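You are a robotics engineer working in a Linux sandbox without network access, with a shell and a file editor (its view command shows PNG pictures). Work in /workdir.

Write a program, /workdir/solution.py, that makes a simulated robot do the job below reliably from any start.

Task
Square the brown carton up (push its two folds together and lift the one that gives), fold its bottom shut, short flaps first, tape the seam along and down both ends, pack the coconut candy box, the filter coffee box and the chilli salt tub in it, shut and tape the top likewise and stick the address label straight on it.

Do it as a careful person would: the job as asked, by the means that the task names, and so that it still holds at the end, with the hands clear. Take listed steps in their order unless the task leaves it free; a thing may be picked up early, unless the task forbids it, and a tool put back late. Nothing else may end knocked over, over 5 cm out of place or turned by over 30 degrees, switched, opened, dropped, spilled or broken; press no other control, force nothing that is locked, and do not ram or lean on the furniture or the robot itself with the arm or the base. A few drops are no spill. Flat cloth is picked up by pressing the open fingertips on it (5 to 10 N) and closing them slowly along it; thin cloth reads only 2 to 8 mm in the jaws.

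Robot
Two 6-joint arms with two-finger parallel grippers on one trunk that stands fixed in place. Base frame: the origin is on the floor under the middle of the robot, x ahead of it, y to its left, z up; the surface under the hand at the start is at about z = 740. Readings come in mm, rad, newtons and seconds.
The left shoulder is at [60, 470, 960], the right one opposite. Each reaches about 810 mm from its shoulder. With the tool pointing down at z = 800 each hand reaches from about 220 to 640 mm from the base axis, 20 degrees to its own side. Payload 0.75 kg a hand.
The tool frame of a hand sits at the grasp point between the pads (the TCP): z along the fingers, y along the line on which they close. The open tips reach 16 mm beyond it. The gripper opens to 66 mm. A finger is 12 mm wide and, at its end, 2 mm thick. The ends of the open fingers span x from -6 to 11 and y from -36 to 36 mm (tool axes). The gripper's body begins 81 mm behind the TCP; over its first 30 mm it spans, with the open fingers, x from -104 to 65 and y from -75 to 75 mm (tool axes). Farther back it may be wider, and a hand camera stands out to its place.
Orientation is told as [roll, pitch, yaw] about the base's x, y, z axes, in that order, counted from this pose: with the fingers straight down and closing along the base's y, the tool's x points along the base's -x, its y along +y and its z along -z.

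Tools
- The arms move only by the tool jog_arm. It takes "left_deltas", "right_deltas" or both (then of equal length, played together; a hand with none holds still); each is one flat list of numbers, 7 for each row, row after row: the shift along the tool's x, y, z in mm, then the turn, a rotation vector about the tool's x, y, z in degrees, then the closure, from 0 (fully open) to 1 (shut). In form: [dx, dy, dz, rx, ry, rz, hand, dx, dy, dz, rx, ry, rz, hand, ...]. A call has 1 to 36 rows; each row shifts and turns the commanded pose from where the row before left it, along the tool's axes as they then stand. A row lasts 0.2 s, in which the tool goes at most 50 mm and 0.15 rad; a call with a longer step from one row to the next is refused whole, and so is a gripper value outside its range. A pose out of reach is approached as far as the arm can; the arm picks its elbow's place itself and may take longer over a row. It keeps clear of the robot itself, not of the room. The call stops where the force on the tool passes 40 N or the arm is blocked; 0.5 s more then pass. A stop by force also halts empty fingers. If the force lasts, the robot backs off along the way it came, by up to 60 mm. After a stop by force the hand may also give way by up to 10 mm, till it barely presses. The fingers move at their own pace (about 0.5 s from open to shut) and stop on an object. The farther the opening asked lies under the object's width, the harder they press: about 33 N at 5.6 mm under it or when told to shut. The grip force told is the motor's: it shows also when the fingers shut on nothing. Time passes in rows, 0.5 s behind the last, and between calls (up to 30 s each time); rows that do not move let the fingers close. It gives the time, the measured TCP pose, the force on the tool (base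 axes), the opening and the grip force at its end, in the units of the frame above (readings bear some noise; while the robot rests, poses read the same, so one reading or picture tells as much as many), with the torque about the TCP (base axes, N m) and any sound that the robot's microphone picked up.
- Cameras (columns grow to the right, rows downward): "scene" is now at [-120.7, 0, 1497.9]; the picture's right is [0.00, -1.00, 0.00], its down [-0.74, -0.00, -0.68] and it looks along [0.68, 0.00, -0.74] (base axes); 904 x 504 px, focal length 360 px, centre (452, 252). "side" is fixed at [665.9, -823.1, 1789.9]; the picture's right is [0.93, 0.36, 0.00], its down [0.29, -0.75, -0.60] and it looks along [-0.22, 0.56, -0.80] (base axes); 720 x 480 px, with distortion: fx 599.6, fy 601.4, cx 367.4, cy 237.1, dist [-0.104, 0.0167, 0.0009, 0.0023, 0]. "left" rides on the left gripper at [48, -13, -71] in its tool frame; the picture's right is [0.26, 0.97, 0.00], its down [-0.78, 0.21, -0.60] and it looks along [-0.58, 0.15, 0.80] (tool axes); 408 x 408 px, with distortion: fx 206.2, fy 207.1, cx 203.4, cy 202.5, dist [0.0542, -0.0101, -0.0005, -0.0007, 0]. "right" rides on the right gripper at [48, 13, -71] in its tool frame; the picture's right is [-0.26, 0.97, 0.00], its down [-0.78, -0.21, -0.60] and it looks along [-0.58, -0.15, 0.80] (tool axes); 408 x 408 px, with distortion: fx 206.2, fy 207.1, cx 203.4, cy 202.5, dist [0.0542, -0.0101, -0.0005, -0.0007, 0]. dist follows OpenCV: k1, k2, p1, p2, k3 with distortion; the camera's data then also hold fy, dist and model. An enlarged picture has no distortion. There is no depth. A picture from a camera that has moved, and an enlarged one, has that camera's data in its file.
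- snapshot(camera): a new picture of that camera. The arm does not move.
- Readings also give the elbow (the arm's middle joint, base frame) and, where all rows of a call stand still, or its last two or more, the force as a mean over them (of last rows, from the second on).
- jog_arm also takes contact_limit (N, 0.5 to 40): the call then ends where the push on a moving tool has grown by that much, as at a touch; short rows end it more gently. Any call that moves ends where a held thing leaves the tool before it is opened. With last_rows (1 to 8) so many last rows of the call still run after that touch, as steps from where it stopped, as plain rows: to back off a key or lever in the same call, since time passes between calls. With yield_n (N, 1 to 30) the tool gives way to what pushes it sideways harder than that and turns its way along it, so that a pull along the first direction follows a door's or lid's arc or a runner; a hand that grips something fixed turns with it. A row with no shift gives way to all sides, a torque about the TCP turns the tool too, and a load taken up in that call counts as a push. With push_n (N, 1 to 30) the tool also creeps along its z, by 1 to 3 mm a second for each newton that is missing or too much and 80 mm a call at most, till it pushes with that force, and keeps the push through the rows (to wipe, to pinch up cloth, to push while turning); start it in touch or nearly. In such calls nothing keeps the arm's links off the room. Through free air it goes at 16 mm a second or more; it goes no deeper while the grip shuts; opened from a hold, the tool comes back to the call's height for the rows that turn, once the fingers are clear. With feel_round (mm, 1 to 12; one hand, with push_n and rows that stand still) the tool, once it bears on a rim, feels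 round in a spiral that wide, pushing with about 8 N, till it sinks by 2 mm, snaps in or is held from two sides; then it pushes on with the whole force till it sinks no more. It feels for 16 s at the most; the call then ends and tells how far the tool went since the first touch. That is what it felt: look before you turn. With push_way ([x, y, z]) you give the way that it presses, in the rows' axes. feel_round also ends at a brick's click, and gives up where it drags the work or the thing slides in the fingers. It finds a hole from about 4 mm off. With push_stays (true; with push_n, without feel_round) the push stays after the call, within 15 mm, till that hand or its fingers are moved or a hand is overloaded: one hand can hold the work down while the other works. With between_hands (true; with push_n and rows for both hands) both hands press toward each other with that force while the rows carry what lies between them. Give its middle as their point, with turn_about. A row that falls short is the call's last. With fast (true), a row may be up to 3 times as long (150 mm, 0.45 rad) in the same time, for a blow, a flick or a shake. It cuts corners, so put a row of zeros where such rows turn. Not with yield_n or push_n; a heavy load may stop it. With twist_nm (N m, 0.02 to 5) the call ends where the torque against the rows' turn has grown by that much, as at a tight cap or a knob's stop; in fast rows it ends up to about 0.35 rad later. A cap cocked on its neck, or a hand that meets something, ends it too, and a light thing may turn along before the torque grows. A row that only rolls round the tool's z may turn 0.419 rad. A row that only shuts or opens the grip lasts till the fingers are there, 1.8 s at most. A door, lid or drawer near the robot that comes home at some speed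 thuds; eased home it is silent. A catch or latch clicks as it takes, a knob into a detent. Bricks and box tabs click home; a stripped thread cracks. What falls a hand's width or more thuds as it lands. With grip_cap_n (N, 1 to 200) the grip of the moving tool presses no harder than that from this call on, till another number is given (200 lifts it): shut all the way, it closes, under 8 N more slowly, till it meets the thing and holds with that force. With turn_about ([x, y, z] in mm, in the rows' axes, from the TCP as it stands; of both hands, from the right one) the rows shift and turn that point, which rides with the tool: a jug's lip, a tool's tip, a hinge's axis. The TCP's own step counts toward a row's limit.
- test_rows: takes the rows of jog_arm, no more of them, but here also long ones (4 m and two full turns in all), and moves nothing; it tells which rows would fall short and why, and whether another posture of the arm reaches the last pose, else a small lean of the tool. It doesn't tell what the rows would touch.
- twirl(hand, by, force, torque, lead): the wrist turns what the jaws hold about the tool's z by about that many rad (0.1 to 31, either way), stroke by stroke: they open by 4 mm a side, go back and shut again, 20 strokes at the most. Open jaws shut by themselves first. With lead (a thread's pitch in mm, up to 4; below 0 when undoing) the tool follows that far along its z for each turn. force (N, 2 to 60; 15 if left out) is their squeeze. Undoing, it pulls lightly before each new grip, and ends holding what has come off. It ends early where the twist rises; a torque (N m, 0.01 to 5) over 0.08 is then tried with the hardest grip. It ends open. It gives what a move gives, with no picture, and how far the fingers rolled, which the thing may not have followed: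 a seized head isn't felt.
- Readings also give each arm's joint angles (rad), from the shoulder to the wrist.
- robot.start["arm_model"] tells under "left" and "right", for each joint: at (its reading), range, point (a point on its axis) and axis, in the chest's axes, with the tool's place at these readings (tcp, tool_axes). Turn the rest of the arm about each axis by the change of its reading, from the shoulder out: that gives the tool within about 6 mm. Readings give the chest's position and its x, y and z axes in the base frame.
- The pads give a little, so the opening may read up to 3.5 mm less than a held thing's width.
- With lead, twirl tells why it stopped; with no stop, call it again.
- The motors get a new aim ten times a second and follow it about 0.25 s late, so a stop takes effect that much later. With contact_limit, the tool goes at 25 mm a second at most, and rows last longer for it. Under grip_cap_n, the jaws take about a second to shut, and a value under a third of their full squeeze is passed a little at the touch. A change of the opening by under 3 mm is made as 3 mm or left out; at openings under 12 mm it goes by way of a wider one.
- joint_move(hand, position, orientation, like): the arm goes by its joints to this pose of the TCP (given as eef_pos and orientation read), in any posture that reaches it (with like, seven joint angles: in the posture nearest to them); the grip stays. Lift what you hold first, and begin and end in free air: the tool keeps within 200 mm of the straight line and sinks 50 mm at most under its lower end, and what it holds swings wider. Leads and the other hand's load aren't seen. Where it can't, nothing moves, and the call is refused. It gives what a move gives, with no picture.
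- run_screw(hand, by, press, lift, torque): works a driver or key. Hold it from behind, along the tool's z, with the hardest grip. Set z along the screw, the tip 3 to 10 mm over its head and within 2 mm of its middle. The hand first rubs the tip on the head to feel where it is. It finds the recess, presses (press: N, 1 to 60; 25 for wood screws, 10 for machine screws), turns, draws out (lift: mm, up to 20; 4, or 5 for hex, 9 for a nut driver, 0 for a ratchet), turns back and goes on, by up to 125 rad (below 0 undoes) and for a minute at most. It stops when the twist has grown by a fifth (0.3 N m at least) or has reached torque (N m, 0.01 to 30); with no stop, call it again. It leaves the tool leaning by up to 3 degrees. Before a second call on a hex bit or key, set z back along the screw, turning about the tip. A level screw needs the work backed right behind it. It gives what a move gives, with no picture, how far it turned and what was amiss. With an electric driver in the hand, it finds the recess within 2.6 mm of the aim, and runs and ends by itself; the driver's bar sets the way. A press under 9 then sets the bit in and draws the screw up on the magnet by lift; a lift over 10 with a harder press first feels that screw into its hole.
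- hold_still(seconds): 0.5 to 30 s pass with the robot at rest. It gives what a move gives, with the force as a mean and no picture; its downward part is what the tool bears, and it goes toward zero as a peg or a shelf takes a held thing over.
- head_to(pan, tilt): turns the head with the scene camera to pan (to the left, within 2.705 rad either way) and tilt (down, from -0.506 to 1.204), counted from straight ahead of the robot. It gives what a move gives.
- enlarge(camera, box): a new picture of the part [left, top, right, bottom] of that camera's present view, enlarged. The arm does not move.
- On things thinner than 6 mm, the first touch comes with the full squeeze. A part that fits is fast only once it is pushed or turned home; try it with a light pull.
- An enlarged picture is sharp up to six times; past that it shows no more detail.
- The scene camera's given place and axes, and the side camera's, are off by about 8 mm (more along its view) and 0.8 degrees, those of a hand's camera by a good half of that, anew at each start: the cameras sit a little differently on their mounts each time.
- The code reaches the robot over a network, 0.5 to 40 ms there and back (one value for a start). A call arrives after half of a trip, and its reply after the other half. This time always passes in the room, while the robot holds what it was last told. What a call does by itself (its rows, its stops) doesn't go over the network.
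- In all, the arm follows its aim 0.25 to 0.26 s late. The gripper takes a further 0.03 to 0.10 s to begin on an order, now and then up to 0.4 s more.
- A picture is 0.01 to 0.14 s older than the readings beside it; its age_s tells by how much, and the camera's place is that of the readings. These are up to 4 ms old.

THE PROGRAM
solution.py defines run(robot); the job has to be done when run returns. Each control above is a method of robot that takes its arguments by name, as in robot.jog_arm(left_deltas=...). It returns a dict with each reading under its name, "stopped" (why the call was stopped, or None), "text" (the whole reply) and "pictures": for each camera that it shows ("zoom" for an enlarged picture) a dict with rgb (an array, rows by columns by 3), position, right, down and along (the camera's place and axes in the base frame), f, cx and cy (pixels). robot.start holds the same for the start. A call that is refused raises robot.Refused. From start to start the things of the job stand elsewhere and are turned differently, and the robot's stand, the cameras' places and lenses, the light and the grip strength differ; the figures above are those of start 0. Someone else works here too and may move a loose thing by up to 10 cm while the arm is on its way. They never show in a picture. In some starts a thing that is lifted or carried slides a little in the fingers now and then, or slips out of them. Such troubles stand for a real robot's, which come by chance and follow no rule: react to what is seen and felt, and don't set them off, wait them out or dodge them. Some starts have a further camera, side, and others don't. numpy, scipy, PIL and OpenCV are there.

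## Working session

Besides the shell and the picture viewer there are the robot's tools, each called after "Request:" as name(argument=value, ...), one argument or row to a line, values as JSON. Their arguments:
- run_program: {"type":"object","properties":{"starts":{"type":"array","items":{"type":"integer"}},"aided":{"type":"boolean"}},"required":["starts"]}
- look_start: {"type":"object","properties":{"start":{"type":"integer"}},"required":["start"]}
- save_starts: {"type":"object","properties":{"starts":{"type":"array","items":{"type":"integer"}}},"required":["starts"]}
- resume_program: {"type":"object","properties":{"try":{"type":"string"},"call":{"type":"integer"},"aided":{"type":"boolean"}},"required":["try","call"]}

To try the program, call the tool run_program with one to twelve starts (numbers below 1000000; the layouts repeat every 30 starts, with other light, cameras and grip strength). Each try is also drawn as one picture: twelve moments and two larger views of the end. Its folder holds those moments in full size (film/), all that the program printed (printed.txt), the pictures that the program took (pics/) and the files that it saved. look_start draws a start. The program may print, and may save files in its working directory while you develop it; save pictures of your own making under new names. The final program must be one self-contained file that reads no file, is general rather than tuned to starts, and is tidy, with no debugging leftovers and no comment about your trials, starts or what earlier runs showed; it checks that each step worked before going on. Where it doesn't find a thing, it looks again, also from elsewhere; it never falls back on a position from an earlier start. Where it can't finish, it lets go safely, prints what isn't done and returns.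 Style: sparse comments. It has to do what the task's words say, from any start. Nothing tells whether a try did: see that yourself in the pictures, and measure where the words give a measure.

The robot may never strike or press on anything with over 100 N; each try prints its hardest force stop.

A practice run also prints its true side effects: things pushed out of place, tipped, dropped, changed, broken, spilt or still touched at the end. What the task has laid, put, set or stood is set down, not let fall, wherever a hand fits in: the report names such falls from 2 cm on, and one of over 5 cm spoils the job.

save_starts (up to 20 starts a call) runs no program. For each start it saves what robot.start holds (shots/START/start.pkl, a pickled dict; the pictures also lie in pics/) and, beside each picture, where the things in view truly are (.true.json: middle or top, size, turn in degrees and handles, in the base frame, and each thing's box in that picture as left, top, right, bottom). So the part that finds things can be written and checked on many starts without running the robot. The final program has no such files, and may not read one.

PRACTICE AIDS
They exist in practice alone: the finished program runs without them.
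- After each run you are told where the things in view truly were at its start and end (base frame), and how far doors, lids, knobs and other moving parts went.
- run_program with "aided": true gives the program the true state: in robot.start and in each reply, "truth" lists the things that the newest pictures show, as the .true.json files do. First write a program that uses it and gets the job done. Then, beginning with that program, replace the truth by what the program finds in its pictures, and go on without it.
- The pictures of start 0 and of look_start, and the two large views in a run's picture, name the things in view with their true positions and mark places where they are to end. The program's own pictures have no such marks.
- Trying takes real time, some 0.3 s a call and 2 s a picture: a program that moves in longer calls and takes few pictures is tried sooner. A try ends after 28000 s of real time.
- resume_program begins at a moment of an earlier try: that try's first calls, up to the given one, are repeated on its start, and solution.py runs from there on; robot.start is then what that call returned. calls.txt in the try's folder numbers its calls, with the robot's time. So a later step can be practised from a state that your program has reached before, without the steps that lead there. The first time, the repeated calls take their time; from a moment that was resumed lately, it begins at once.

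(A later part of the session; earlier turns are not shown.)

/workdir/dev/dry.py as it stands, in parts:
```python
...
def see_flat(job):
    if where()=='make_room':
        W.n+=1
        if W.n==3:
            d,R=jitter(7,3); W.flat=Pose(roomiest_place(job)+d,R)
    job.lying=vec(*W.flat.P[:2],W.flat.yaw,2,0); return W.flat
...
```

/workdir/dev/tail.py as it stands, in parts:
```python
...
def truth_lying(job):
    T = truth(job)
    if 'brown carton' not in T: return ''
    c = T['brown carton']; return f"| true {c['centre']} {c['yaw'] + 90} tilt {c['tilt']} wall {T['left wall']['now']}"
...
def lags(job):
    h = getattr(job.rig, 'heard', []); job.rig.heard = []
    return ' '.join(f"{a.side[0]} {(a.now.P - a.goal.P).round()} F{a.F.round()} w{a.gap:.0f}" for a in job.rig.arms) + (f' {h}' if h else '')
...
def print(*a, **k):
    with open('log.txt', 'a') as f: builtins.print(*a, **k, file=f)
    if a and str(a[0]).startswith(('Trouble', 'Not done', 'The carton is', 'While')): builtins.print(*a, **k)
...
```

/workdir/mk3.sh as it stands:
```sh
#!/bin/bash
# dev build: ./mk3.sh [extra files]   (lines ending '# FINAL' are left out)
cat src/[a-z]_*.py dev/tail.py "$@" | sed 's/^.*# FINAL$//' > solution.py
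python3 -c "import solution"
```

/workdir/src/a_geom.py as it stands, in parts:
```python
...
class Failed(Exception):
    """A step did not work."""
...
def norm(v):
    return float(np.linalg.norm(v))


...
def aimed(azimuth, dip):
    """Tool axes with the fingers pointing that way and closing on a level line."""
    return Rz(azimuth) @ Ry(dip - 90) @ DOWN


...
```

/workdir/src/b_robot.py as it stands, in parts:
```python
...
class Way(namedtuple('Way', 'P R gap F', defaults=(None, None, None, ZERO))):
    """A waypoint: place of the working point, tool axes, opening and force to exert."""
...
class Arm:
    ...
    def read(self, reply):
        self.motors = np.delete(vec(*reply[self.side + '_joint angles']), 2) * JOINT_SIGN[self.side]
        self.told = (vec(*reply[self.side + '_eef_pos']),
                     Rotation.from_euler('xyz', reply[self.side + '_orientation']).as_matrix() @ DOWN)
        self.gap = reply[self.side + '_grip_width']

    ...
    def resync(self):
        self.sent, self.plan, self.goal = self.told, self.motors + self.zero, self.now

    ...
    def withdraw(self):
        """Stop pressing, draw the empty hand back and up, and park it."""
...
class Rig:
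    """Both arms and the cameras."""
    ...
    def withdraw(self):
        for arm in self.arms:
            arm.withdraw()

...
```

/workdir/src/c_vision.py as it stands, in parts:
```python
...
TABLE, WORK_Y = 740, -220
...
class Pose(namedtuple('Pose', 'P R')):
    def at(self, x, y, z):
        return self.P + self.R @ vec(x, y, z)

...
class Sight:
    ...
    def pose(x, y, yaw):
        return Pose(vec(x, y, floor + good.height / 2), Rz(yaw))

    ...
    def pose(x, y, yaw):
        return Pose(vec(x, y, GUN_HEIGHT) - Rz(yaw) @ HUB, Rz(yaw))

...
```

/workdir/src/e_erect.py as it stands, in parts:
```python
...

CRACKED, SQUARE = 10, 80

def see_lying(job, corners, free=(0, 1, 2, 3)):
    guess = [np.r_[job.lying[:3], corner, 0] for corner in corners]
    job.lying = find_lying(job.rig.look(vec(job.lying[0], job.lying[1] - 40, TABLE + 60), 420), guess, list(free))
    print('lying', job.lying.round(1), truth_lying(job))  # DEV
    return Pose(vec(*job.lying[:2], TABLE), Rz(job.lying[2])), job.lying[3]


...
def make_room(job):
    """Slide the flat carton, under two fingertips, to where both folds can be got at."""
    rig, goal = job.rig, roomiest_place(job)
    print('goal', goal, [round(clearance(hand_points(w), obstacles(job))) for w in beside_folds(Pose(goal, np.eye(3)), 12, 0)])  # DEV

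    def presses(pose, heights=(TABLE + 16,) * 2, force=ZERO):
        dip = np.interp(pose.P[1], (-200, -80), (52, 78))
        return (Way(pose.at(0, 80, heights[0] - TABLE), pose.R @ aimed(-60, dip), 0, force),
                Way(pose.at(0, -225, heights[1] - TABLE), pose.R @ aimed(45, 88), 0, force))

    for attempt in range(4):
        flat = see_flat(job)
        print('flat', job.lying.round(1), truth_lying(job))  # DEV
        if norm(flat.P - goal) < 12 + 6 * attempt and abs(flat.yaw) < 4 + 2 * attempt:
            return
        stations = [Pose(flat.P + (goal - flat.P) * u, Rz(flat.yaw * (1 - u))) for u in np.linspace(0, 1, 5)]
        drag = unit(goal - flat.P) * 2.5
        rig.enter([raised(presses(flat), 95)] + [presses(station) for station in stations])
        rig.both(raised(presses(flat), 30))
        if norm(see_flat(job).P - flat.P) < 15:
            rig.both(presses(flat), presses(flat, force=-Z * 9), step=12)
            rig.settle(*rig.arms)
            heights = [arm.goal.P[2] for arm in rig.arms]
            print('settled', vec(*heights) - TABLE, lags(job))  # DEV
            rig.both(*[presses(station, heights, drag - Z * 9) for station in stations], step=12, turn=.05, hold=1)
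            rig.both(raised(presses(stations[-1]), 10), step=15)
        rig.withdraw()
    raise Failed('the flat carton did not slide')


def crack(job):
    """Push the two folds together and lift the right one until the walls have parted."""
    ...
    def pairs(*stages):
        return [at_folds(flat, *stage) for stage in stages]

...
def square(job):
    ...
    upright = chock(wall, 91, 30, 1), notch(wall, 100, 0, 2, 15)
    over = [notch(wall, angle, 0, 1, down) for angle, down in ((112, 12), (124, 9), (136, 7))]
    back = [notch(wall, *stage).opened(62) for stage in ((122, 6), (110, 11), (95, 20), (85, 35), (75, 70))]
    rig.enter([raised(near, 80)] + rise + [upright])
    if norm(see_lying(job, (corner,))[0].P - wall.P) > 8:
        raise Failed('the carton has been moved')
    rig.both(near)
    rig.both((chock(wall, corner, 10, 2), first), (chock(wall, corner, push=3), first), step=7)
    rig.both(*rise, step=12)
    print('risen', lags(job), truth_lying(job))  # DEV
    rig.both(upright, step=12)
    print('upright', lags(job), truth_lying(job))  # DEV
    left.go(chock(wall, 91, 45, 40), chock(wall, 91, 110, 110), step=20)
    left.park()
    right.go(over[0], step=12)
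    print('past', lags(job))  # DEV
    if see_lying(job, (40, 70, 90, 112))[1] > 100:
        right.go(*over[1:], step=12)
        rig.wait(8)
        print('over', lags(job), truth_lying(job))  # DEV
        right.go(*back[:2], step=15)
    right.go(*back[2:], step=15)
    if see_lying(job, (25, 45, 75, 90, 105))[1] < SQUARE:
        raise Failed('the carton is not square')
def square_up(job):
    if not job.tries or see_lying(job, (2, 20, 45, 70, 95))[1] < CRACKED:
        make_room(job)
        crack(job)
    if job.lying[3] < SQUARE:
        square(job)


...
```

Request:
run_program(
  starts=[28,236],
  aided=true,
)

```text
start 28: the program ran to its end; ended at 172 s after 144 calls; force stops 0; side effects: none; picture: runs/122_start28/film.png
truly, at the start (base frame, mm): brown carton middle [366.0, -124.0, 742.0], turned -75.0 degrees; coconut candy box middle [431.0, 154.0, 757.0], turned 10.0 degrees; brown carton inside top [323.0, -135.0, 823.0], turned -75.0 degrees; filter coffee box middle [427.0, 369.0, 760.0], turned -156.0 degrees; chilli salt tub middle [576.0, 68.0, 763.0], turned 114.0 degrees; address label middle [542.0, 268.0, 815.0], turned -91.0 degrees; label feeder middle [568.0, 267.0, 777.0], turned -91.0 degrees; brown carton left bottom flap middle [274.0, -117.0, 748.0], turned to 0.0 degrees (shut 90.0, open 0.0); brown carton left wall middle [358.0, -95.0, 748.0], turned to 2.0 degrees (shut 90.0, open 0.0); brown carton front bottom flap middle [277.0, -147.0, 742.0], turned to 0.0 degrees (shut 90.0, open 0.0); brown carton left top flap middle [443.0, -73.0, 748.0], turned to 0.0 degrees (shut 90.0, open 0.0); brown carton back bottom flap middle [318.0, -302.0, 751.0], turned to 0.0 degrees (shut 90.0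, open 0.0); brown carton back wall middle [406.0, -279.0, 751.0], turned to 178.0 degrees (shut 90.0, open 0.0); brown carton front top flap middle [454.0, -101.0, 742.0], turned to 0.0 degrees (shut 90.0, open 0.0); brown carton right bottom flap middle [329.0, -330.0, 745.0], turned to -0.0 degrees (shut 90.0, open 0.0); brown carton back top flap middle [494.0, -256.0, 751.0], turned to 0.0 degrees (shut 90.0, open 0.0)
truly, at the end (base frame, mm): brown carton middle [386.0, -81.0, 742.0], turned -89.0 degrees; coconut candy box middle [431.0, 154.0, 757.0], turned 10.0 degrees; brown carton inside top [342.0, -82.0, 823.0], turned -89.0 degrees; filter coffee box middle [427.0, 369.0, 760.0], turned -156.0 degrees; chilli salt tub middle [576.0, 68.0, 763.0], turned 114.0 degrees; address label middle [542.0, 268.0, 815.0], turned -91.0 degrees; brown carton left wall middle [385.0, -45.0, 776.0], turned to 22.4 degrees (shut 90.0, open 0.0); brown carton left bottom flap middle [298.0, -47.0, 776.0], turned to 0.0 degrees (shut 90.0, open 0.0); brown carton left top flap middle [473.0, -43.0, 776.0], turned to -0.0 degrees (shut 90.0, open 0.0); brown carton front bottom flap middle [295.0, -83.0, 742.0], turned to 0.0 degrees (shut 90.0, open 0.0); brown carton front top flap middle [478.0, -80.0, 742.0], turned to 0.0 degrees (shut 90.0, open 0.0); brown carton back wall middle [389.0, -229.0, 807.0], turned to 157.6 degrees (shut 90.0, open 0.0); brown carton back bottom flap middle [298.0, -231.0, 807.0], turned to 0.0 degrees (shut 90.0, open 0.0); brown carton back top flap middle [481.0, -227.0, 807.0], turned to -0.0 degrees (shut 90.0, open 0.0); label feeder middle [568.0, 267.0, 777.0], turned -91.0 degrees; brown carton right wall middle [390.0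, -266.0, 772.0], turned to 22.4 degrees (shut 90.0, open 0.0)
truly, parts that move: brown carton left bottom flap turns from 90 (shut) to 0 (open) degrees: 0 at the start, 0 to 0 on the way, 0 at the end; brown carton left wall turns from 90 (shut) to 0 (open) degrees: 2 at the start, 2 to 69.9 on the way, 22.4 at the end; brown carton front bottom flap turns from 90 (shut) to 0 (open) degrees: 0 at the start, 0 to 0 on the way, 0 at the end; brown carton left top flap turns from 90 (shut) to 0 (open) degrees: 0 at the start, 0 to 0 on the way, -0 at the end; brown carton back bottom flap turns from 90 (shut) to 0 (open) degrees: 0 at the start, 0 to 0 on the way, 0 at the end; brown carton back wall turns from 90 (shut) to 0 (open) degrees: 178 at the start, 110.1 to 178 on the way, 157.6 at the end; brown carton front top flap turns from 90 (shut) to 0 (open) degrees: 0 at the start, 0 to 0 on the way, 0 at the end; brown carton right bottom flap turns from 90 (shut) to 0 (open) degrees: -0 at the start, -0 to -0 on the way, -0 at the end

start 236: the program ran to its end; ended at 170 s after 142 calls; force stops 0; side effects: none; picture: runs/122_start236/film.png
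truly, at the start (base frame, mm): brown carton middle [450.0, -120.0, 742.0], turned -90.0 degrees; coconut candy box middle [573.0, 41.0, 757.0], turned 162.0 degrees; brown carton inside top [405.0, -120.0, 823.0], turned -90.0 degrees; filter coffee box middle [383.0, 49.0, 760.0], turned -111.0 degrees; chilli salt tub middle [466.0, 280.0, 763.0], turned 131.0 degrees; address label middle [555.0, 160.0, 815.0], turned -90.0 degrees; brown carton left bottom flap middle [363.0, -90.0, 748.0], turned to 0.0 degrees (shut 90.0, open 0.0); brown carton front bottom flap middle [359.0, -120.0, 742.0], turned to 0.0 degrees (shut 90.0, open 0.0); brown carton back bottom flap middle [359.0, -280.0, 751.0], turned to 0.0 degrees (shut 90.0, open 0.0); brown carton left wall middle [450.0, -90.0, 748.0], turned to 2.0 degrees (shut 90.0, open 0.0); brown carton right bottom flap middle [363.0, -310.0, 745.0], turned to -0.0 degrees (shut 90.0, open 0.0); label feeder middle [581.0, 160.0, 777.0], turned -90.0 degrees; brown carton back wall middle [450.0, -280.0, 751.0], turned to 178.0 degrees (shut 90.0, open 0.0); brown carton right wall middle [450.0, -310.0, 745.0], turned to 2.0 degrees (shut 90.0, open 0.0); brown carton left top flap middle [537.0, -90.0, 748.0], turned to 0.0 degrees (shut 90.0, open 0.0); brown carton front top flap middle [541.0, -120.0, 742.0], turned to 0.0 degrees (shut 90.0, open 0.0)
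truly, at the end (base frame, mm): brown carton middle [385.0, -162.0, 742.0], turned -88.0 degrees; coconut candy box middle [573.0, 41.0, 757.0], turned 162.0 degrees; brown carton inside top [341.0, -163.0, 823.0], turned -88.0 degrees; filter coffee box middle [383.0, 51.0, 760.0], turned -111.0 degrees; chilli salt tub middle [466.0, 280.0, 763.0], turned 131.0 degrees; address label middle [555.0, 160.0, 815.0], turned -90.0 degrees; brown carton left wall middle [384.0, -125.0, 775.0], turned to 22.0 degrees (shut 90.0, open 0.0); brown carton left top flap middle [471.0, -122.0, 775.0], turned to -0.0 degrees (shut 90.0, open 0.0); brown carton left bottom flap middle [297.0, -128.0, 775.0], turned to -0.0 degrees (shut 90.0, open 0.0); brown carton front top flap middle [476.0, -159.0, 742.0], turned to 0.0 degrees (shut 90.0, open 0.0); brown carton front bottom flap middle [294.0, -165.0, 742.0], turned to 0.0 degrees (shut 90.0, open 0.0); brown carton back wall middle [390.0, -310.0, 805.0], turned to 158.0 degrees (shut 90.0, open 0.0); label feeder middle [581.0, 160.0, 777.0], turned -90.0 degrees; brown carton back top flap middle [481.0, -307.0, 805.0], turned to 0.0 degrees (shut 90.0, open 0.0); brown carton back bottom flap middle [299.0, -313.0, 805.0], turned to 0.0 degrees (shut 90.0, open 0.0); brown carton right wall middle [391.0, -347.0, 772.0], turned to 22.0 degrees (shut 90.0, open 0.0)
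truly, parts that move: brown carton left bottom flap turns from 90 (shut) to 0 (open) degrees: 0 at the start, 0 to 0 on the way, -0 at the end; brown carton front bottom flap turns from 90 (shut) to 0 (open) degrees: 0 at the start, 0 to 0 on the way, 0 at the end; brown carton back bottom flap turns from 90 (shut) to 0 (open) degrees: 0 at the start, 0 to 0 on the way, 0 at the end; brown carton left wall turns from 90 (shut) to 0 (open) degrees: 2 at the start, 2 to 68.8 on the way, 22 at the end; brown carton right bottom flap turns from 90 (shut) to 0 (open) degrees: -0 at the start, -0 to -0 on the way, -0 at the end; brown carton back wall turns from 90 (shut) to 0 (open) degrees: 178 at the start, 111.2 to 178 on the way, 158 at the end; brown carton right wall turns from 90 (shut) to 0 (open) degrees: 2 at the start, 2 to 68.8 on the way, 22 at the end; brown carton left top flap turns from 90 (shut) to 0 (open) degrees: 0 at the start, 0 to 0 on the way, -0 at the end
```

```bash
cd /workdir && cp keep/sol_118.py solution.py; for s in 28 236; do grep -a -E "^(air|lean|STOP)|lying" runs/122_start$s/log.txt | cut -c1-170; ls runs/122_start$s/*.png; done
```

```text
q1.00 e1.00 lying [388.6 -84.3 1.8 15.1 -1.9] | true [386.0, -80.0, 742.0] 1.0 tilt 0 wall 13.4
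q1.00 e1.00 lying [388.1 -84.3 1.2 21.5 0] | true [386.0, -81.0, 742.0] 1.0 tilt 0 wall 22.4
q0.99 e1.00 lying [387.1 -84.3 1 22.6 0] | true [386.0, -81.0, 742.0] 1.0 tilt 0 wall 22.4
air 0.06 l [1 1 -1] F[8 -8 -3] w40 r [1 1 -11] F[1 2 -3] w0
air 0.06 l [0 -1 -1] F[8 -9 -5] w40 r [1 1 -11] F[1 2 -3] w0
air 0.06 l [1 -1 0] F[7 -9 -5] w40 r [1 0 -10] F[1 2 -2] w0
air 0.12 l [0 -1 0] F[6 -8 -4] w40 r [1 0 -10] F[1 1 -2] w0
air 0.12 l [-1 -1 -1] F[8 -9 -4] w40 r [1 0 -10] F[1 1 -1] w0
air 0.12 l [0 -1 0] F[8 -8 -5] w40 r [1 0 -9] F[1 1 -1] w0
air 0.148 l [0 -1 0] F[8 -9 -3] w40 r [1 0 -9] F[1 1 -1] w0
air 0.148 l [0 -1 0] F[6 -8 -4] w40 r [1 0 -9] F[1 0 0] w0
air 0.148 l [0 -1 0] F[6 -8 -4] w40 r [1 1 -9] F[0 0 -1] w0
lean 66 is 66.7 model 34 l [-1 1 -5] F[8 -10 -5] w40 r [1 1 -9] F[1 1 0] w0
lean 62 is 62.3 model 29 l [0 -1 0] F[7 -8 -5] w40 r [1 0 -8] F[1 0 0] w0
lean 59 is 59.1 model 24 l [1 -1 0] F[8 -9 -5] w40 r [1 0 -8] F[1 0 0] w0
lean 56 is 56.2 model 19 l [0 -1 0] F[7 -7 -5] w40 r [1 0 -8] F[2 1 0] w0
lean 53 is 53.1 model 17 l [0 -2 2] F[6 -6 -3] w40 r [1 0 -8] F[1 0 0] w0
lean 50 is 49.9 model 18 l [1 -1 4] F[3 -4 1] w40 r [1 0 -7] F[1 0 1] w0
lean 47 is 46.9 model 12 l [3 -1 4] F[1 -1 4] w40 r [1 0 -7] F[0 0 0] w0
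lean 44 is 44.0 model 1 l [0 -2 0] F[2 -2 3] w40 r [1 0 -7] F[0 1 0] w0
lean 41 is 41.4 model 0 l [0 -1 -2] F[2 -3 3] w40 r [1 0 -7] F[2 1 0] w0
runs/122_start28/film.png
runs/122_start28/lean47c.png
runs/122_start28/lean47i.png
runs/122_start28/lean56c.png
runs/122_start28/lean56i.png
q1.00 e1.00 lying [381.3 -162.4 1 11.6 -0.4] | true [383.0, -161.0, 742.0] 1.0 tilt 0 wall 11.2
q1.00 e1.00 lying [383.3 -162.9 2 21.5 0] | true [385.0, -162.0, 742.0] 2.0 tilt 0 wall 22.0
q1.00 e1.00 lying [383.3 -163.4 2 21.5 0] | true [385.0, -162.0, 742.0] 2.0 tilt 0 wall 22.0
air 0.06 l [0 -1 -2] F[8 -11 -4] w40 r [1 -2 -10] F[1 0 -3] w0
air 0.06 l [-1 0 -2] F[8 -11 -4] w40 r [2 -2 -10] F[-1 -1 -2] w0
air 0.06 l [0 1 -2] F[8 -10 -5] w40 r [2 -2 -10] F[1 0 -1] w0
air 0.12 l [0 0 -2] F[8 -10 -4] w40 r [2 -2 -10] F[1 0 -1] w0
air 0.12 l [-1 0 -1] F[7 -10 -3] w40 r [1 -2 -8] F[2 0 -1] w0
air 0.12 l [0 0 -2] F[8 -10 -3] w40 r [1 -2 -8] F[0 0 -2] w0
air 0.148 l [0 -1 -1] F[8 -10 -4] w40 r [1 -1 -8] F[2 0 -1] w0
air 0.148 l [-1 0 -2] F[7 -11 -3] w40 r [1 -1 -8] F[1 0 -1] w0
air 0.148 l [-2 -1 -1] F[8 -11 -4] w40 r [1 -1 -7] F[1 2 -1] w0
lean 66 is 66.3 model 21 l [-2 0 -3] F[8 -13 -6] w40 r [1 -1 -7] F[1 0 0] w0
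lean 62 is 62.3 model 19 l [-1 1 -1] F[7 -11 -6] w40 r [1 -1 -7] F[1 0 -1] w0
lean 59 is 59.1 model 18 l [-2 0 -2] F[6 -11 -6] w40 r [1 -1 -7] F[1 0 1] w0
lean 56 is 56.2 model 17 l [-1 0 -1] F[7 -9 -5] w40 r [1 -1 -7] F[1 0 0] w0
lean 53 is 53.1 model 16 l [-1 -1 0] F[7 -10 -5] w40 r [1 -1 -7] F[1 0 0] w0
lean 50 is 49.9 model 12 l [-2 -2 3] F[6 -9 -4] w40 r [1 -1 -7] F[2 -1 1] w0
lean 47 is 46.5 model 7 l [-1 -3 6] F[4 -7 -2] w40 r [1 -1 -7] F[2 0 2] w0
lean 44 is 43.4 model 3 l [0 -4 8] F[2 -4 3] w40 r [1 -1 -7] F[2 0 2] w0
lean 41 is 39.8 model -3 l [0 -5 11] F[0 -2 8] w40 r [1 -1 -7] F[2 0 1] w0
runs/122_start236/film.png
runs/122_start236/lean47c.png
runs/122_start236/lean47i.png
runs/122_start236/lean56c.png
runs/122_start236/lean56i.png
```

```bash
cd /workdir && python3 - <<'EOF'
p='src/e_erect.py'; s=open(p).read()
def rep(a,b):
    global s
    assert s.count(a)==1,a
    s=s.replace(a,b)
rep('''                Way(pose.at(0, -225, heights[1] - TABLE), pose.R @ aimed(45, 88), 0, force))

    for attempt in range(4):
        flat = see_flat(job)
''','''                Way(pose.at(0, -225, heights[1] - TABLE), pose.R @ aimed(45, 88), 0, force))

    def see():
        return see_flat(job) if job.lying[3] < CRACKED else see_lying(job, (2, 15, 30))[0]

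    for attempt in range(4):
        flat = see()
''')
rep('''        if norm(see_flat(job).P - flat.P) < 15:
''','''        if norm(see().P - flat.P) < 15:
''')
rep('''    rig.both(*rise, step=12)
    print('risen', lags(job), truth_lying(job))  # DEV
    rig.both(upright, step=12)
''','''    try:
        rig.both(*rise, step=12)
        print('risen', lags(job), truth_lying(job))  # DEV
    except Failed:
        right.withdraw()  # before the left hand, or the wall springs back and shoves the carton away
        raise
    rig.both(upright, step=12)
''')
rep('''    if not job.tries or see_lying(job, (2, 20, 45, 70, 95))[1] < CRACKED:
        make_room(job)
        crack(job)
''','''    if not job.tries or see_lying(job, (2, 20, 45, 70, 95))[1] < LOW_LYING:
        make_room(job)
    if job.lying[3] < CRACKED:
        crack(job)
''')
rep('CRACKED, SQUARE = 10, 80','CRACKED, LOW_LYING, SQUARE = 10, 36, 80')
open(p,'w').write(s)
EOF
cat > dev/kick.py <<'EOF'

import os
_n=int(os.getcwd().split('start')[-1]) if 'start' in os.getcwd() else 999
LAST=3
_both=Rig.both
def both(rig,*pairs,**k):
    if len(pairs)>5 and k=={'step':12} and pairs[0][0].gap==40 and not getattr(rig,'kicked',0):
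        rig.kicked=1
        _both(rig,*pairs[:-1],**k)
        for a in rig.arms: a.resync()
        if _n<30: rig.left.withdraw()
        raise Failed('injected stop')
    _both(rig,*pairs,**k)
Rig.both=both
EOF
./mk3.sh dev/kick.py
```

```text
(no output)
```

Request:
run_program(
  starts=[28,26,2,58,56],
  aided=true,
)

```text
start 28: the program ran to its end; ended at 219 s after 209 calls; force stops 4, the hardest at 40 N; side effects: none; picture: runs/123_start28/film.png
truly, at the start (base frame, mm): brown carton middle [366.0, -124.0, 742.0], turned -75.0 degrees; coconut candy box middle [431.0, 154.0, 757.0], turned 10.0 degrees; brown carton inside top [323.0, -135.0, 823.0], turned -75.0 degrees; filter coffee box middle [427.0, 369.0, 760.0], turned -156.0 degrees; chilli salt tub middle [576.0, 68.0, 763.0], turned 114.0 degrees; address label middle [542.0, 268.0, 815.0], turned -91.0 degrees; label feeder middle [568.0, 267.0, 777.0], turned -91.0 degrees; brown carton left bottom flap middle [274.0, -117.0, 748.0], turned to 0.0 degrees (shut 90.0, open 0.0); brown carton left wall middle [358.0, -95.0, 748.0], turned to 2.0 degrees (shut 90.0, open 0.0); brown carton front bottom flap middle [277.0, -147.0, 742.0], turned to 0.0 degrees (shut 90.0, open 0.0); brown carton left top flap middle [443.0, -73.0, 748.0], turned to 0.0 degrees (shut 90.0, open 0.0); brown carton back bottom flap middle [318.0, -302.0, 751.0], turned to 0.0 degrees (shut 90.0, open 0.0); brown carton back wall middle [406.0, -279.0, 751.0], turned to 178.0 degrees (shut 90.0, open 0.0); brown carton front top flap middle [454.0, -101.0, 742.0], turned to 0.0 degrees (shut 90.0, open 0.0); brown carton right bottom flap middle [329.0, -330.0, 745.0], turned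 to -0.0 degrees (shut 90.0, open 0.0); brown carton back top flap middle [494.0, -256.0, 751.0], turned to 0.0 degrees (shut 90.0, open 0.0)
truly, at the end (base frame, mm): brown carton middle [393.0, -20.0, 742.0], turned -90.0 degrees; coconut candy box middle [461.0, 127.0, 757.0], turned 11.0 degrees; brown carton inside top [348.0, -20.0, 823.0], turned -90.0 degrees; filter coffee box middle [427.0, 369.0, 760.0], turned -156.0 degrees; chilli salt tub middle [576.0, 68.0, 763.0], turned 114.0 degrees; address label middle [542.0, 268.0, 815.0], turned -91.0 degrees; brown carton back wall middle [393.0, -145.0, 845.0], turned to 141.6 degrees (shut 90.0, open 0.0); brown carton back top flap middle [485.0, -145.0, 845.0], turned to 0.0 degrees (shut 90.0, open 0.0)
truly, parts that move: brown carton left bottom flap turns from 90 (shut) to 0 (open) degrees: 0 at the start, 0 to 0 on the way, 0 at the end; brown carton left wall turns from 90 (shut) to 0 (open) degrees: 2 at the start, 2 to 96.4 on the way, 38.4 at the end; brown carton front bottom flap turns from 90 (shut) to 0 (open) degrees: 0 at the start, 0 to 0.1 on the way, 0.1 at the end; brown carton left top flap turns from 90 (shut) to 0 (open) degrees: 0 at the start, 0 to 0 on the way, -0 at the end; brown carton back bottom flap turns from 90 (shut) to 0 (open) degrees: 0 at the start, 0 to 0 on the way, 0 at the end; brown carton back wall turns from 90 (shut) to 0 (open) degrees: 178 at the start, 83.6 to 178 on the way, 141.6 at the end; brown carton front top flap turns from 90 (shut) to 0 (open) degrees: 0 at the start, 0 to 0 on the way, 0 at the end; brown carton right bottom flap turns from 90 (shut) to 0 (open) degrees: -0 at the start, -0 to -0 on the way, -0 at the end
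Trouble squaring the carton up: injected stop.
Trouble squaring the carton up: stopped in row 5 (left hand): the force on the tool passed its limit at 40 N (the readings are from after the stop); the commanded pose is now the measured one.
Trouble squaring the carton up: stopped in row 5 (left hand): the force on the tool passed its limit at 40 N (the readings are from after the stop); the commanded pose is now the measured one.
Trouble squaring the carton up: stopped in row 6 (left hand): the force on the tool passed its limit at 40 N (the readings are from after the stop); the commanded pose is now the measured one.
Trouble squaring the carton up: stopped in row 6 (left hand): the force on the tool passed its limit at 40 N (the readings are from after the stop); the commanded pose is now the measured one.
Not done: squaring the carton up, standing it bottom up, folding the bottom shut, taping the bottom, turning the carton upright, packing the goods, folding the top shut, taping the top, sticking the label on.

start 26: the program ran to its end; ended at 315 s after 271 calls; force stops 2, the hardest at 40 N; side effects: none; picture: runs/123_start26/film.png
truly, at the start (base frame, mm): coconut candy box middle [573.0, 41.0, 757.0], turned 162.0 degrees; brown carton inside top [405.0, -120.0, 823.0], turned -90.0 degrees; filter coffee box middle [383.0, 49.0, 760.0], turned -111.0 degrees; chilli salt tub middle [466.0, 280.0, 763.0], turned 131.0 degrees; address label middle [555.0, 160.0, 815.0], turned -90.0 degrees; brown carton back bottom flap middle [359.0, -280.0, 751.0], turned to 0.0 degrees (shut 90.0, open 0.0); brown carton front bottom flap middle [359.0, -120.0, 742.0], turned to 0.0 degrees (shut 90.0, open 0.0); brown carton left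 bottom flap middle [363.0, -90.0, 748.0], turned to 0.0 degrees (shut 90.0, open 0.0); brown carton back wall middle [450.0, -280.0, 751.0], turned to 178.0 degrees (shut 90.0, open 0.0); brown carton left wall middle [450.0, -90.0, 748.0], turned to 2.0 degrees (shut 90.0, open 0.0); brown carton right bottom flap middle [363.0, -310.0, 745.0], turned to -0.0 degrees (shut 90.0, open 0.0); brown carton right wall middle [450.0, -310.0, 745.0], turned to 2.0 degrees (shut 90.0, open 0.0); brown carton back top flap middle [541.0, -280.0, 751.0], turned to 0.0 degrees (shut 90.0, open 0.0); brown carton front top flap middle [541.0, -120.0, 742.0], turned to 0.0 degrees (shut 90.0, open 0.0); brown carton left top flap middle [537.0, -90.0, 748.0], turned to 0.0 degrees (shut 90.0, open 0.0); brown carton right top flap middle [538.0, -310.0, 745.0], turned to -0.0 degrees (shut 90.0, open 0.0)
truly, at the end (base frame, mm): brown carton middle [289.0, -219.0, 871.0], turned -91.0 degrees; coconut candy box middle [573.0, 41.0, 757.0], turned 162.0 degrees; brown carton inside top [371.0, -220.0, 916.0], turned -91.0 degrees; filter coffee box middle [389.0, 78.0, 760.0], turned -98.0 degrees; chilli salt tub middle [466.0, 280.0, 763.0], turned 131.0 degrees; address label middle [555.0, 160.0, 815.0], turned -90.0 degrees; brown carton right bottom flap middle [369.0, -331.0, 959.0], turned to -0.0 degrees (shut 90.0, open 0.0); brown carton left bottom flap middle [373.0, -107.0, 959.0], turned to -0.0 degrees (shut 90.0, open 0.0); brown carton right wall middle [369.0, -331.0, 871.0], turned to 90.9 degrees (shut 90.0, open 0.0); brown carton left wall middle [373.0, -107.0, 871.0], turned to 90.9 degrees (shut 90.0, open 0.0); brown carton right top flap middle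 [369.0, -331.0, 784.0], turned to -0.0 degrees (shut 90.0, open 0.0); brown carton left top flap middle [373.0, -107.0, 784.0], turned to -0.0 degrees (shut 90.0, open 0.0); brown carton back bottom flap middle [452.0, -219.0, 963.0], turned to 0.1 degrees (shut 90.0, open 0.0); red tape gun middle [469.0, -536.0, 769.0], turned 10.0 degrees; brown carton back wall middle [453.0, -219.0, 871.0], turned to 89.1 degrees (shut 90.0, open 0.0); brown carton front bottom flap middle [289.0, -219.0, 963.0], turned to 0.0 degrees (shut 90.0, open 0.0)
truly, parts that move: brown carton back bottom flap turns from 90 (shut) to 0 (open) degrees: 0 at the start, 0 to 0.1 on the way, 0.1 at the end; brown carton front bottom flap turns from 90 (shut) to 0 (open) degrees: 0 at the start, 0 to 0 on the way, 0 at the end; brown carton left bottom flap turns from 90 (shut) to 0 (open) degrees: 0 at the start, 0 to 0 on the way, -0 at the end; brown carton back wall turns from 90 (shut) to 0 (open) degrees: 178 at the start, 45 to 178 on the way, 89.1 at the end; brown carton left wall turns from 90 (shut) to 0 (open) degrees: 2 at the start, 2 to 135 on the way, 90.9 at the end; brown carton right bottom flap turns from 90 (shut) to 0 (open) degrees: -0 at the start, -0 to -0 on the way, -0 at the end; brown carton right wall turns from 90 (shut) to 0 (open) degrees: 2 at the start, 2 to 135 on the way, 90.9 at the end; brown carton back top flap turns from 90 (shut) to 0 (open) degrees: 0 at the start, 0 to 1 on the way, 1 at the end
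Trouble squaring the carton up: injected stop.
Trouble squaring the carton up: stopped in row 5 (left hand): the force on the tool passed its limit at 40 N (the readings are from after the stop); the commanded pose is now the measured one.
Trouble squaring the carton up: stopped in row 5 (left hand): the force on the tool passed its limit at 40 N (the readings are from after the stop); the commanded pose is now the measured one.

start 2: the program ran to its end; ended at 217 s after 180 calls; force stops 0; side effects: none; picture: runs/123_start2/film.png
truly, at the start (base frame, mm): brown carton middle [408.0, -171.0, 742.0], turned -75.0 degrees; coconut candy box middle [336.0, 39.0, 757.0], turned 159.0 degrees; brown carton inside top [365.0, -182.0, 823.0], turned -75.0 degrees; filter coffee box middle [336.0, 148.0, 760.0], turned -160.0 degrees; chilli salt tub middle [367.0, 297.0, 763.0], turned 79.0 degrees; address label middle [566.0, 101.0, 815.0], turned -111.0 degrees; brown carton left bottom flap middle [316.0, -164.0, 748.0], turned to 0.0 degrees (shut 90.0, open 0.0); brown carton front bottom flap middle [320.0, -194.0, 742.0], turned to 0.0 degrees (shut 90.0, open 0.0); brown carton left wall middle [400.0, -142.0, 748.0], turned to 2.0 degrees (shut 90.0, open 0.0); brown carton back bottom flap middle [361.0, -349.0, 751.0], turned to 0.0 degrees (shut 90.0, open 0.0); brown carton back wall middle [449.0, -325.0, 751.0], turned to 178.0 degrees (shut 90.0, open 0.0); brown carton left top flap middle [485.0, -119.0, 748.0], turned to 0.0 degrees (shut 90.0, open 0.0); brown carton right bottom flap middle [372.0, -377.0, 745.0], turned to -0.0 degrees (shut 90.0, open 0.0); brown carton front top flap middle [496.0, -148.0,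 742.0], turned to 0.0 degrees (shut 90.0, open 0.0); brown carton right wall middle [457.0, -355.0, 745.0], turned to 2.0 degrees (shut 90.0, open 0.0); brown carton back top flap middle [537.0, -302.0, 751.0], turned to 0.0 degrees (shut 90.0, open 0.0)
truly, at the end (base frame, mm): brown carton middle [298.0, -225.0, 871.0], turned -91.0 degrees; coconut candy box middle [327.0, 84.0, 757.0], turned 179.0 degrees; brown carton inside top [380.0, -227.0, 916.0], turned -91.0 degrees; filter coffee box middle [336.0, 149.0, 760.0], turned -160.0 degrees; chilli salt tub middle [367.0, 297.0, 763.0], turned 79.0 degrees; address label middle [566.0, 101.0, 815.0], turned -111.0 degrees; brown carton right bottom flap middle [378.0, -337.0, 959.0], turned to -0.0 degrees (shut 90.0, open 0.0); brown carton left bottom flap middle [383.0, -114.0, 959.0], turned to -0.0 degrees (shut 90.0, open 0.0); brown carton left wall middle [383.0, -114.0, 871.0], turned to 90.8 degrees (shut 90.0, open 0.0); brown carton right wall middle [378.0, -337.0, 871.0], turned to 90.8 degrees (shut 90.0, open 0.0); brown carton left top flap middle [383.0, -114.0, 784.0], turned to -0.0 degrees (shut 90.0, open 0.0); brown carton right top flap middle [378.0, -337.0, 784.0], turned to -0.0 degrees (shut 90.0, open 0.0); red tape gun middle [478.0, -529.0, 769.0], turned 34.0 degrees; brown carton back bottom flap middle [462.0, -226.0, 963.0], turned to 0.1 degrees (shut 90.0, open 0.0); brown carton back wall middle [462.0, -226.0, 871.0], turned to 89.2 degrees (shut 90.0, open 0.0); brown carton front bottom flap middle [298.0, -225.0, 963.0], turned to 0.1 degrees (shut 90.0, open 0.0)
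truly, parts that move: brown carton left bottom flap turns from 90 (shut) to 0 (open) degrees: 0 at the start, 0 to 0 on the way, -0 at the end; brown carton front bottom flap turns from 90 (shut) to 0 (open) degrees: 0 at the start, 0 to 0.1 on the way, 0.1 at the end; brown carton left wall turns from 90 (shut) to 0 (open) degrees: 2 at the start, 2 to 135 on the way, 90.8 at the end; brown carton back bottom flap turns from 90 (shut) to 0 (open) degrees: 0 at the start, 0 to 0.1 on the way, 0.1 at the end; brown carton back wall turns from 90 (shut) to 0 (open) degrees: 178 at the start, 45 to 178 on the way, 89.2 at the end; brown carton left top flap turns from 90 (shut) to 0 (open) degrees: 0 at the start, 0 to 0 on the way, -0 at the end; brown carton right bottom flap turns from 90 (shut) to 0 (open) degrees: -0 at the start, -0 to -0 on the way, -0 at the end; brown carton front top flap turns from 90 (shut) to 0 (open) degrees: 0 at the start, 0 to 0.7 on the way, 0.7 at the end
Trouble squaring the carton up: injected stop.

start 58: the program ran to its end; ended at 286 s after 229 calls; force stops 0; side effects: none; picture: runs/123_start58/film.png
truly, at the start (base frame, mm): brown carton middle [366.0, -124.0, 742.0], turned -75.0 degrees; coconut candy box middle [431.0, 154.0, 757.0], turned 10.0 degrees; brown carton inside top [323.0, -135.0, 823.0], turned -75.0 degrees; filter coffee box middle [427.0, 369.0, 760.0], turned -156.0 degrees; chilli salt tub middle [576.0, 68.0, 763.0], turned 114.0 degrees; address label middle [542.0, 268.0, 815.0], turned -91.0 degrees; brown carton left wall middle [358.0, -95.0, 748.0], turned to 2.0 degrees (shut 90.0, open 0.0); brown carton left bottom flap middle [274.0, -117.0, 748.0], turned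 to 0.0 degrees (shut 90.0, open 0.0); brown carton front bottom flap middle [277.0, -147.0, 742.0], turned to 0.0 degrees (shut 90.0, open 0.0); brown carton left top flap middle [443.0, -73.0, 748.0], turned to 0.0 degrees (shut 90.0, open 0.0); brown carton front top flap middle [454.0, -101.0, 742.0], turned to 0.0 degrees (shut 90.0, open 0.0); brown carton back wall middle [406.0, -279.0, 751.0], turned to 178.0 degrees (shut 90.0, open 0.0); brown carton back bottom flap middle [318.0, -302.0, 751.0], turned to 0.0 degrees (shut 90.0, open 0.0); brown carton back top flap middle [494.0, -256.0, 751.0], turned to 0.0 degrees (shut 90.0, open 0.0); brown carton right wall middle [414.0, -308.0, 745.0], turned to 2.0 degrees (shut 90.0, open 0.0); brown carton right bottom flap middle [329.0, -330.0, 745.0], turned to -0.0 degrees (shut 90.0, open 0.0)
truly, at the end (base frame, mm): brown carton middle [285.0, -217.0, 871.0], turned -92.0 degrees; coconut candy box middle [431.0, 154.0, 757.0], turned 10.0 degrees; brown carton inside top [367.0, -220.0, 916.0], turned -92.0 degrees; filter coffee box middle [427.0, 369.0, 760.0], turned -156.0 degrees; chilli salt tub middle [576.0, 68.0, 763.0], turned 114.0 degrees; address label middle [542.0, 268.0, 815.0], turned -91.0 degrees; brown carton left bottom flap middle [371.0, -104.0, 959.0], turned to -0.0 degrees (shut 90.0, open 0.0); brown carton right bottom flap middle [364.0, -328.0, 959.0], turned to -0.0 degrees (shut 90.0, open 0.0); brown carton left wall middle [371.0, -104.0, 871.0], turned to 92.5 degrees (shut 90.0, open 0.0); brown carton right wall middle [364.0, -328.0, 871.0], turned to 92.5 degrees (shut 90.0, open 0.0); brown carton left top flap middle [371.0, -104.0, 784.0], turned to -0.0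 degrees (shut 90.0, open 0.0); brown carton right top flap middle [364.0, -328.0, 784.0], turned to -0.1 degrees (shut 90.0, open 0.0); brown carton back bottom flap middle [449.0, -215.0, 963.0], turned to 0.1 degrees (shut 90.0, open 0.0); red tape gun middle [507.0, -490.0, 769.0], turned 4.0 degrees; brown carton back wall middle [449.0, -215.0, 871.0], turned to 87.5 degrees (shut 90.0, open 0.0); brown carton front bottom flap middle [285.0, -217.0, 963.0], turned to 0.1 degrees (shut 90.0, open 0.0)
truly, parts that move: brown carton left wall turns from 90 (shut) to 0 (open) degrees: 2 at the start, 2 to 135 on the way, 92.5 at the end; brown carton left bottom flap turns from 90 (shut) to 0 (open) degrees: 0 at the start, 0 to 0 on the way, -0 at the end; brown carton front bottom flap turns from 90 (shut) to 0 (open) degrees: 0 at the start, 0 to 0.2 on the way, 0.1 at the end; brown carton left top flap turns from 90 (shut) to 0 (open) degrees: 0 at the start, 0 to 0 on the way, -0 at the end; brown carton front top flap turns from 90 (shut) to 0 (open) degrees: 0 at the start, 0 to 0.1 on the way, 0.1 at the end; brown carton back wall turns from 90 (shut) to 0 (open) degrees: 178 at the start, 45 to 178 on the way, 87.5 at the end; brown carton back bottom flap turns from 90 (shut) to 0 (open) degrees: 0 at the start, 0 to 0.1 on the way, 0.1 at the end; brown carton back top flap turns from 90 (shut) to 0 (open) degrees: 0 at the start, 0 to 1.1 on the way, 1.1 at the end
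Trouble squaring the carton up: injected stop.

start 56: the program ran to its end; ended at 282 s after 228 calls; force stops 0; side effects: none; picture: runs/123_start56/film.png
truly, at the start (base frame, mm): brown carton middle [450.0, -120.0, 742.0], turned -90.0 degrees; coconut candy box middle [573.0, 41.0, 757.0], turned 162.0 degrees; brown carton inside top [405.0, -120.0, 823.0], turned -90.0 degrees; filter coffee box middle [383.0, 49.0, 760.0], turned -111.0 degrees; chilli salt tub middle [466.0, 280.0, 763.0], turned 131.0 degrees; address label middle [555.0, 160.0, 815.0], turned -90.0 degrees; brown carton left bottom flap middle [363.0, -90.0, 748.0], turned to 0.0 degrees (shut 90.0, open 0.0); brown carton front bottom flap middle [359.0, -120.0, 742.0], turned to 0.0 degrees (shut 90.0, open 0.0); brown carton left wall middle [450.0, -90.0, 748.0], turned to 2.0 degrees (shut 90.0, open 0.0); brown carton back bottom flap middle [359.0, -280.0, 751.0], turned to 0.0 degrees (shut 90.0, open 0.0); brown carton back wall middle [450.0, -280.0, 751.0], turned to 178.0 degrees (shut 90.0, open 0.0); brown carton left top flap middle [537.0, -90.0, 748.0], turned to 0.0 degrees (shut 90.0, open 0.0); brown carton front top flap middle [541.0, -120.0, 742.0], turned to 0.0 degrees (shut 90.0, open 0.0); label feeder middle [581.0, 160.0, 777.0], turned -90.0 degrees; brown carton back top flap middle [541.0, -280.0, 751.0], turned to 0.0 degrees (shut 90.0, open 0.0)
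truly, at the end (base frame, mm): brown carton middle [294.0, -219.0, 871.0], turned -94.0 degrees; coconut candy box middle [573.0, 41.0, 757.0], turned 162.0 degrees; brown carton inside top [376.0, -224.0, 916.0], turned -94.0 degrees; filter coffee box middle [385.0, 70.0, 760.0], turned -118.0 degrees; chilli salt tub middle [466.0, 280.0, 763.0], turned 131.0 degrees; address label middle [555.0, 160.0, 815.0], turned -90.0 degrees; brown carton left bottom flap middle [383.0, -107.0, 959.0], turned to -0.0 degrees (shut 90.0, open 0.0); brown carton right bottom flap middle [369.0, -330.0, 959.0], turned to -0.0 degrees (shut 90.0, open 0.0); brown carton left wall middle [383.0, -107.0, 871.0], turned to 93.7 degrees (shut 90.0, open 0.0); brown carton right wall middle [369.0, -330.0, 871.0], turned to 93.7 degrees (shut 90.0, open 0.0); brown carton left top flap middle [383.0, -107.0, 784.0], turned to -0.0 degrees (shut 90.0, open 0.0); brown carton right top flap middle [369.0, -330.0, 784.0], turned to -0.0 degrees (shut 90.0, open 0.0); red tape gun middle [469.0, -536.0, 769.0], turned 10.0 degrees; brown carton back bottom flap middle [458.0, -219.0, 963.0], turned to 0.1 degrees (shut 90.0, open 0.0); brown carton back wall middle [458.0, -219.0, 871.0], turned to 86.3 degrees (shut 90.0, open 0.0); brown carton front bottom flap middle [294.0, -219.0, 963.0], turned to 0.3 degrees (shut 90.0, open 0.0)
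truly, parts that move: brown carton left bottom flap turns from 90 (shut) to 0 (open) degrees: 0 at the start, 0 to 0 on the way, -0 at the end; brown carton front bottom flap turns from 90 (shut) to 0 (open) degrees: 0 at the start, 0 to 1.2 on the way, 0.3 at the end; brown carton left wall turns from 90 (shut) to 0 (open) degrees: 2 at the start, 2 to 135 on the way, 93.7 at the end; brown carton back bottom flap turns from 90 (shut) to 0 (open) degrees: 0 at the start, 0 to 0.1 on the way, 0.1 at the end; brown carton back wall turns from 90 (shut) to 0 (open) degrees: 178 at the start, 45 to 178 on the way, 86.3 at the end; brown carton left top flap turns from 90 (shut) to 0 (open) degrees: 0 at the start, 0 to 0 on the way, -0 at the end; brown carton front top flap turns from 90 (shut) to 0 (open) degrees: 0 at the start, -0.4 to 0.5 on the way, -0.4 at the end; brown carton back top flap turns from 90 (shut) to 0 (open) degrees: 0 at the start, 0 to 1.2 on the way, 1.2 at the end
Trouble squaring the carton up: injected stop.
```

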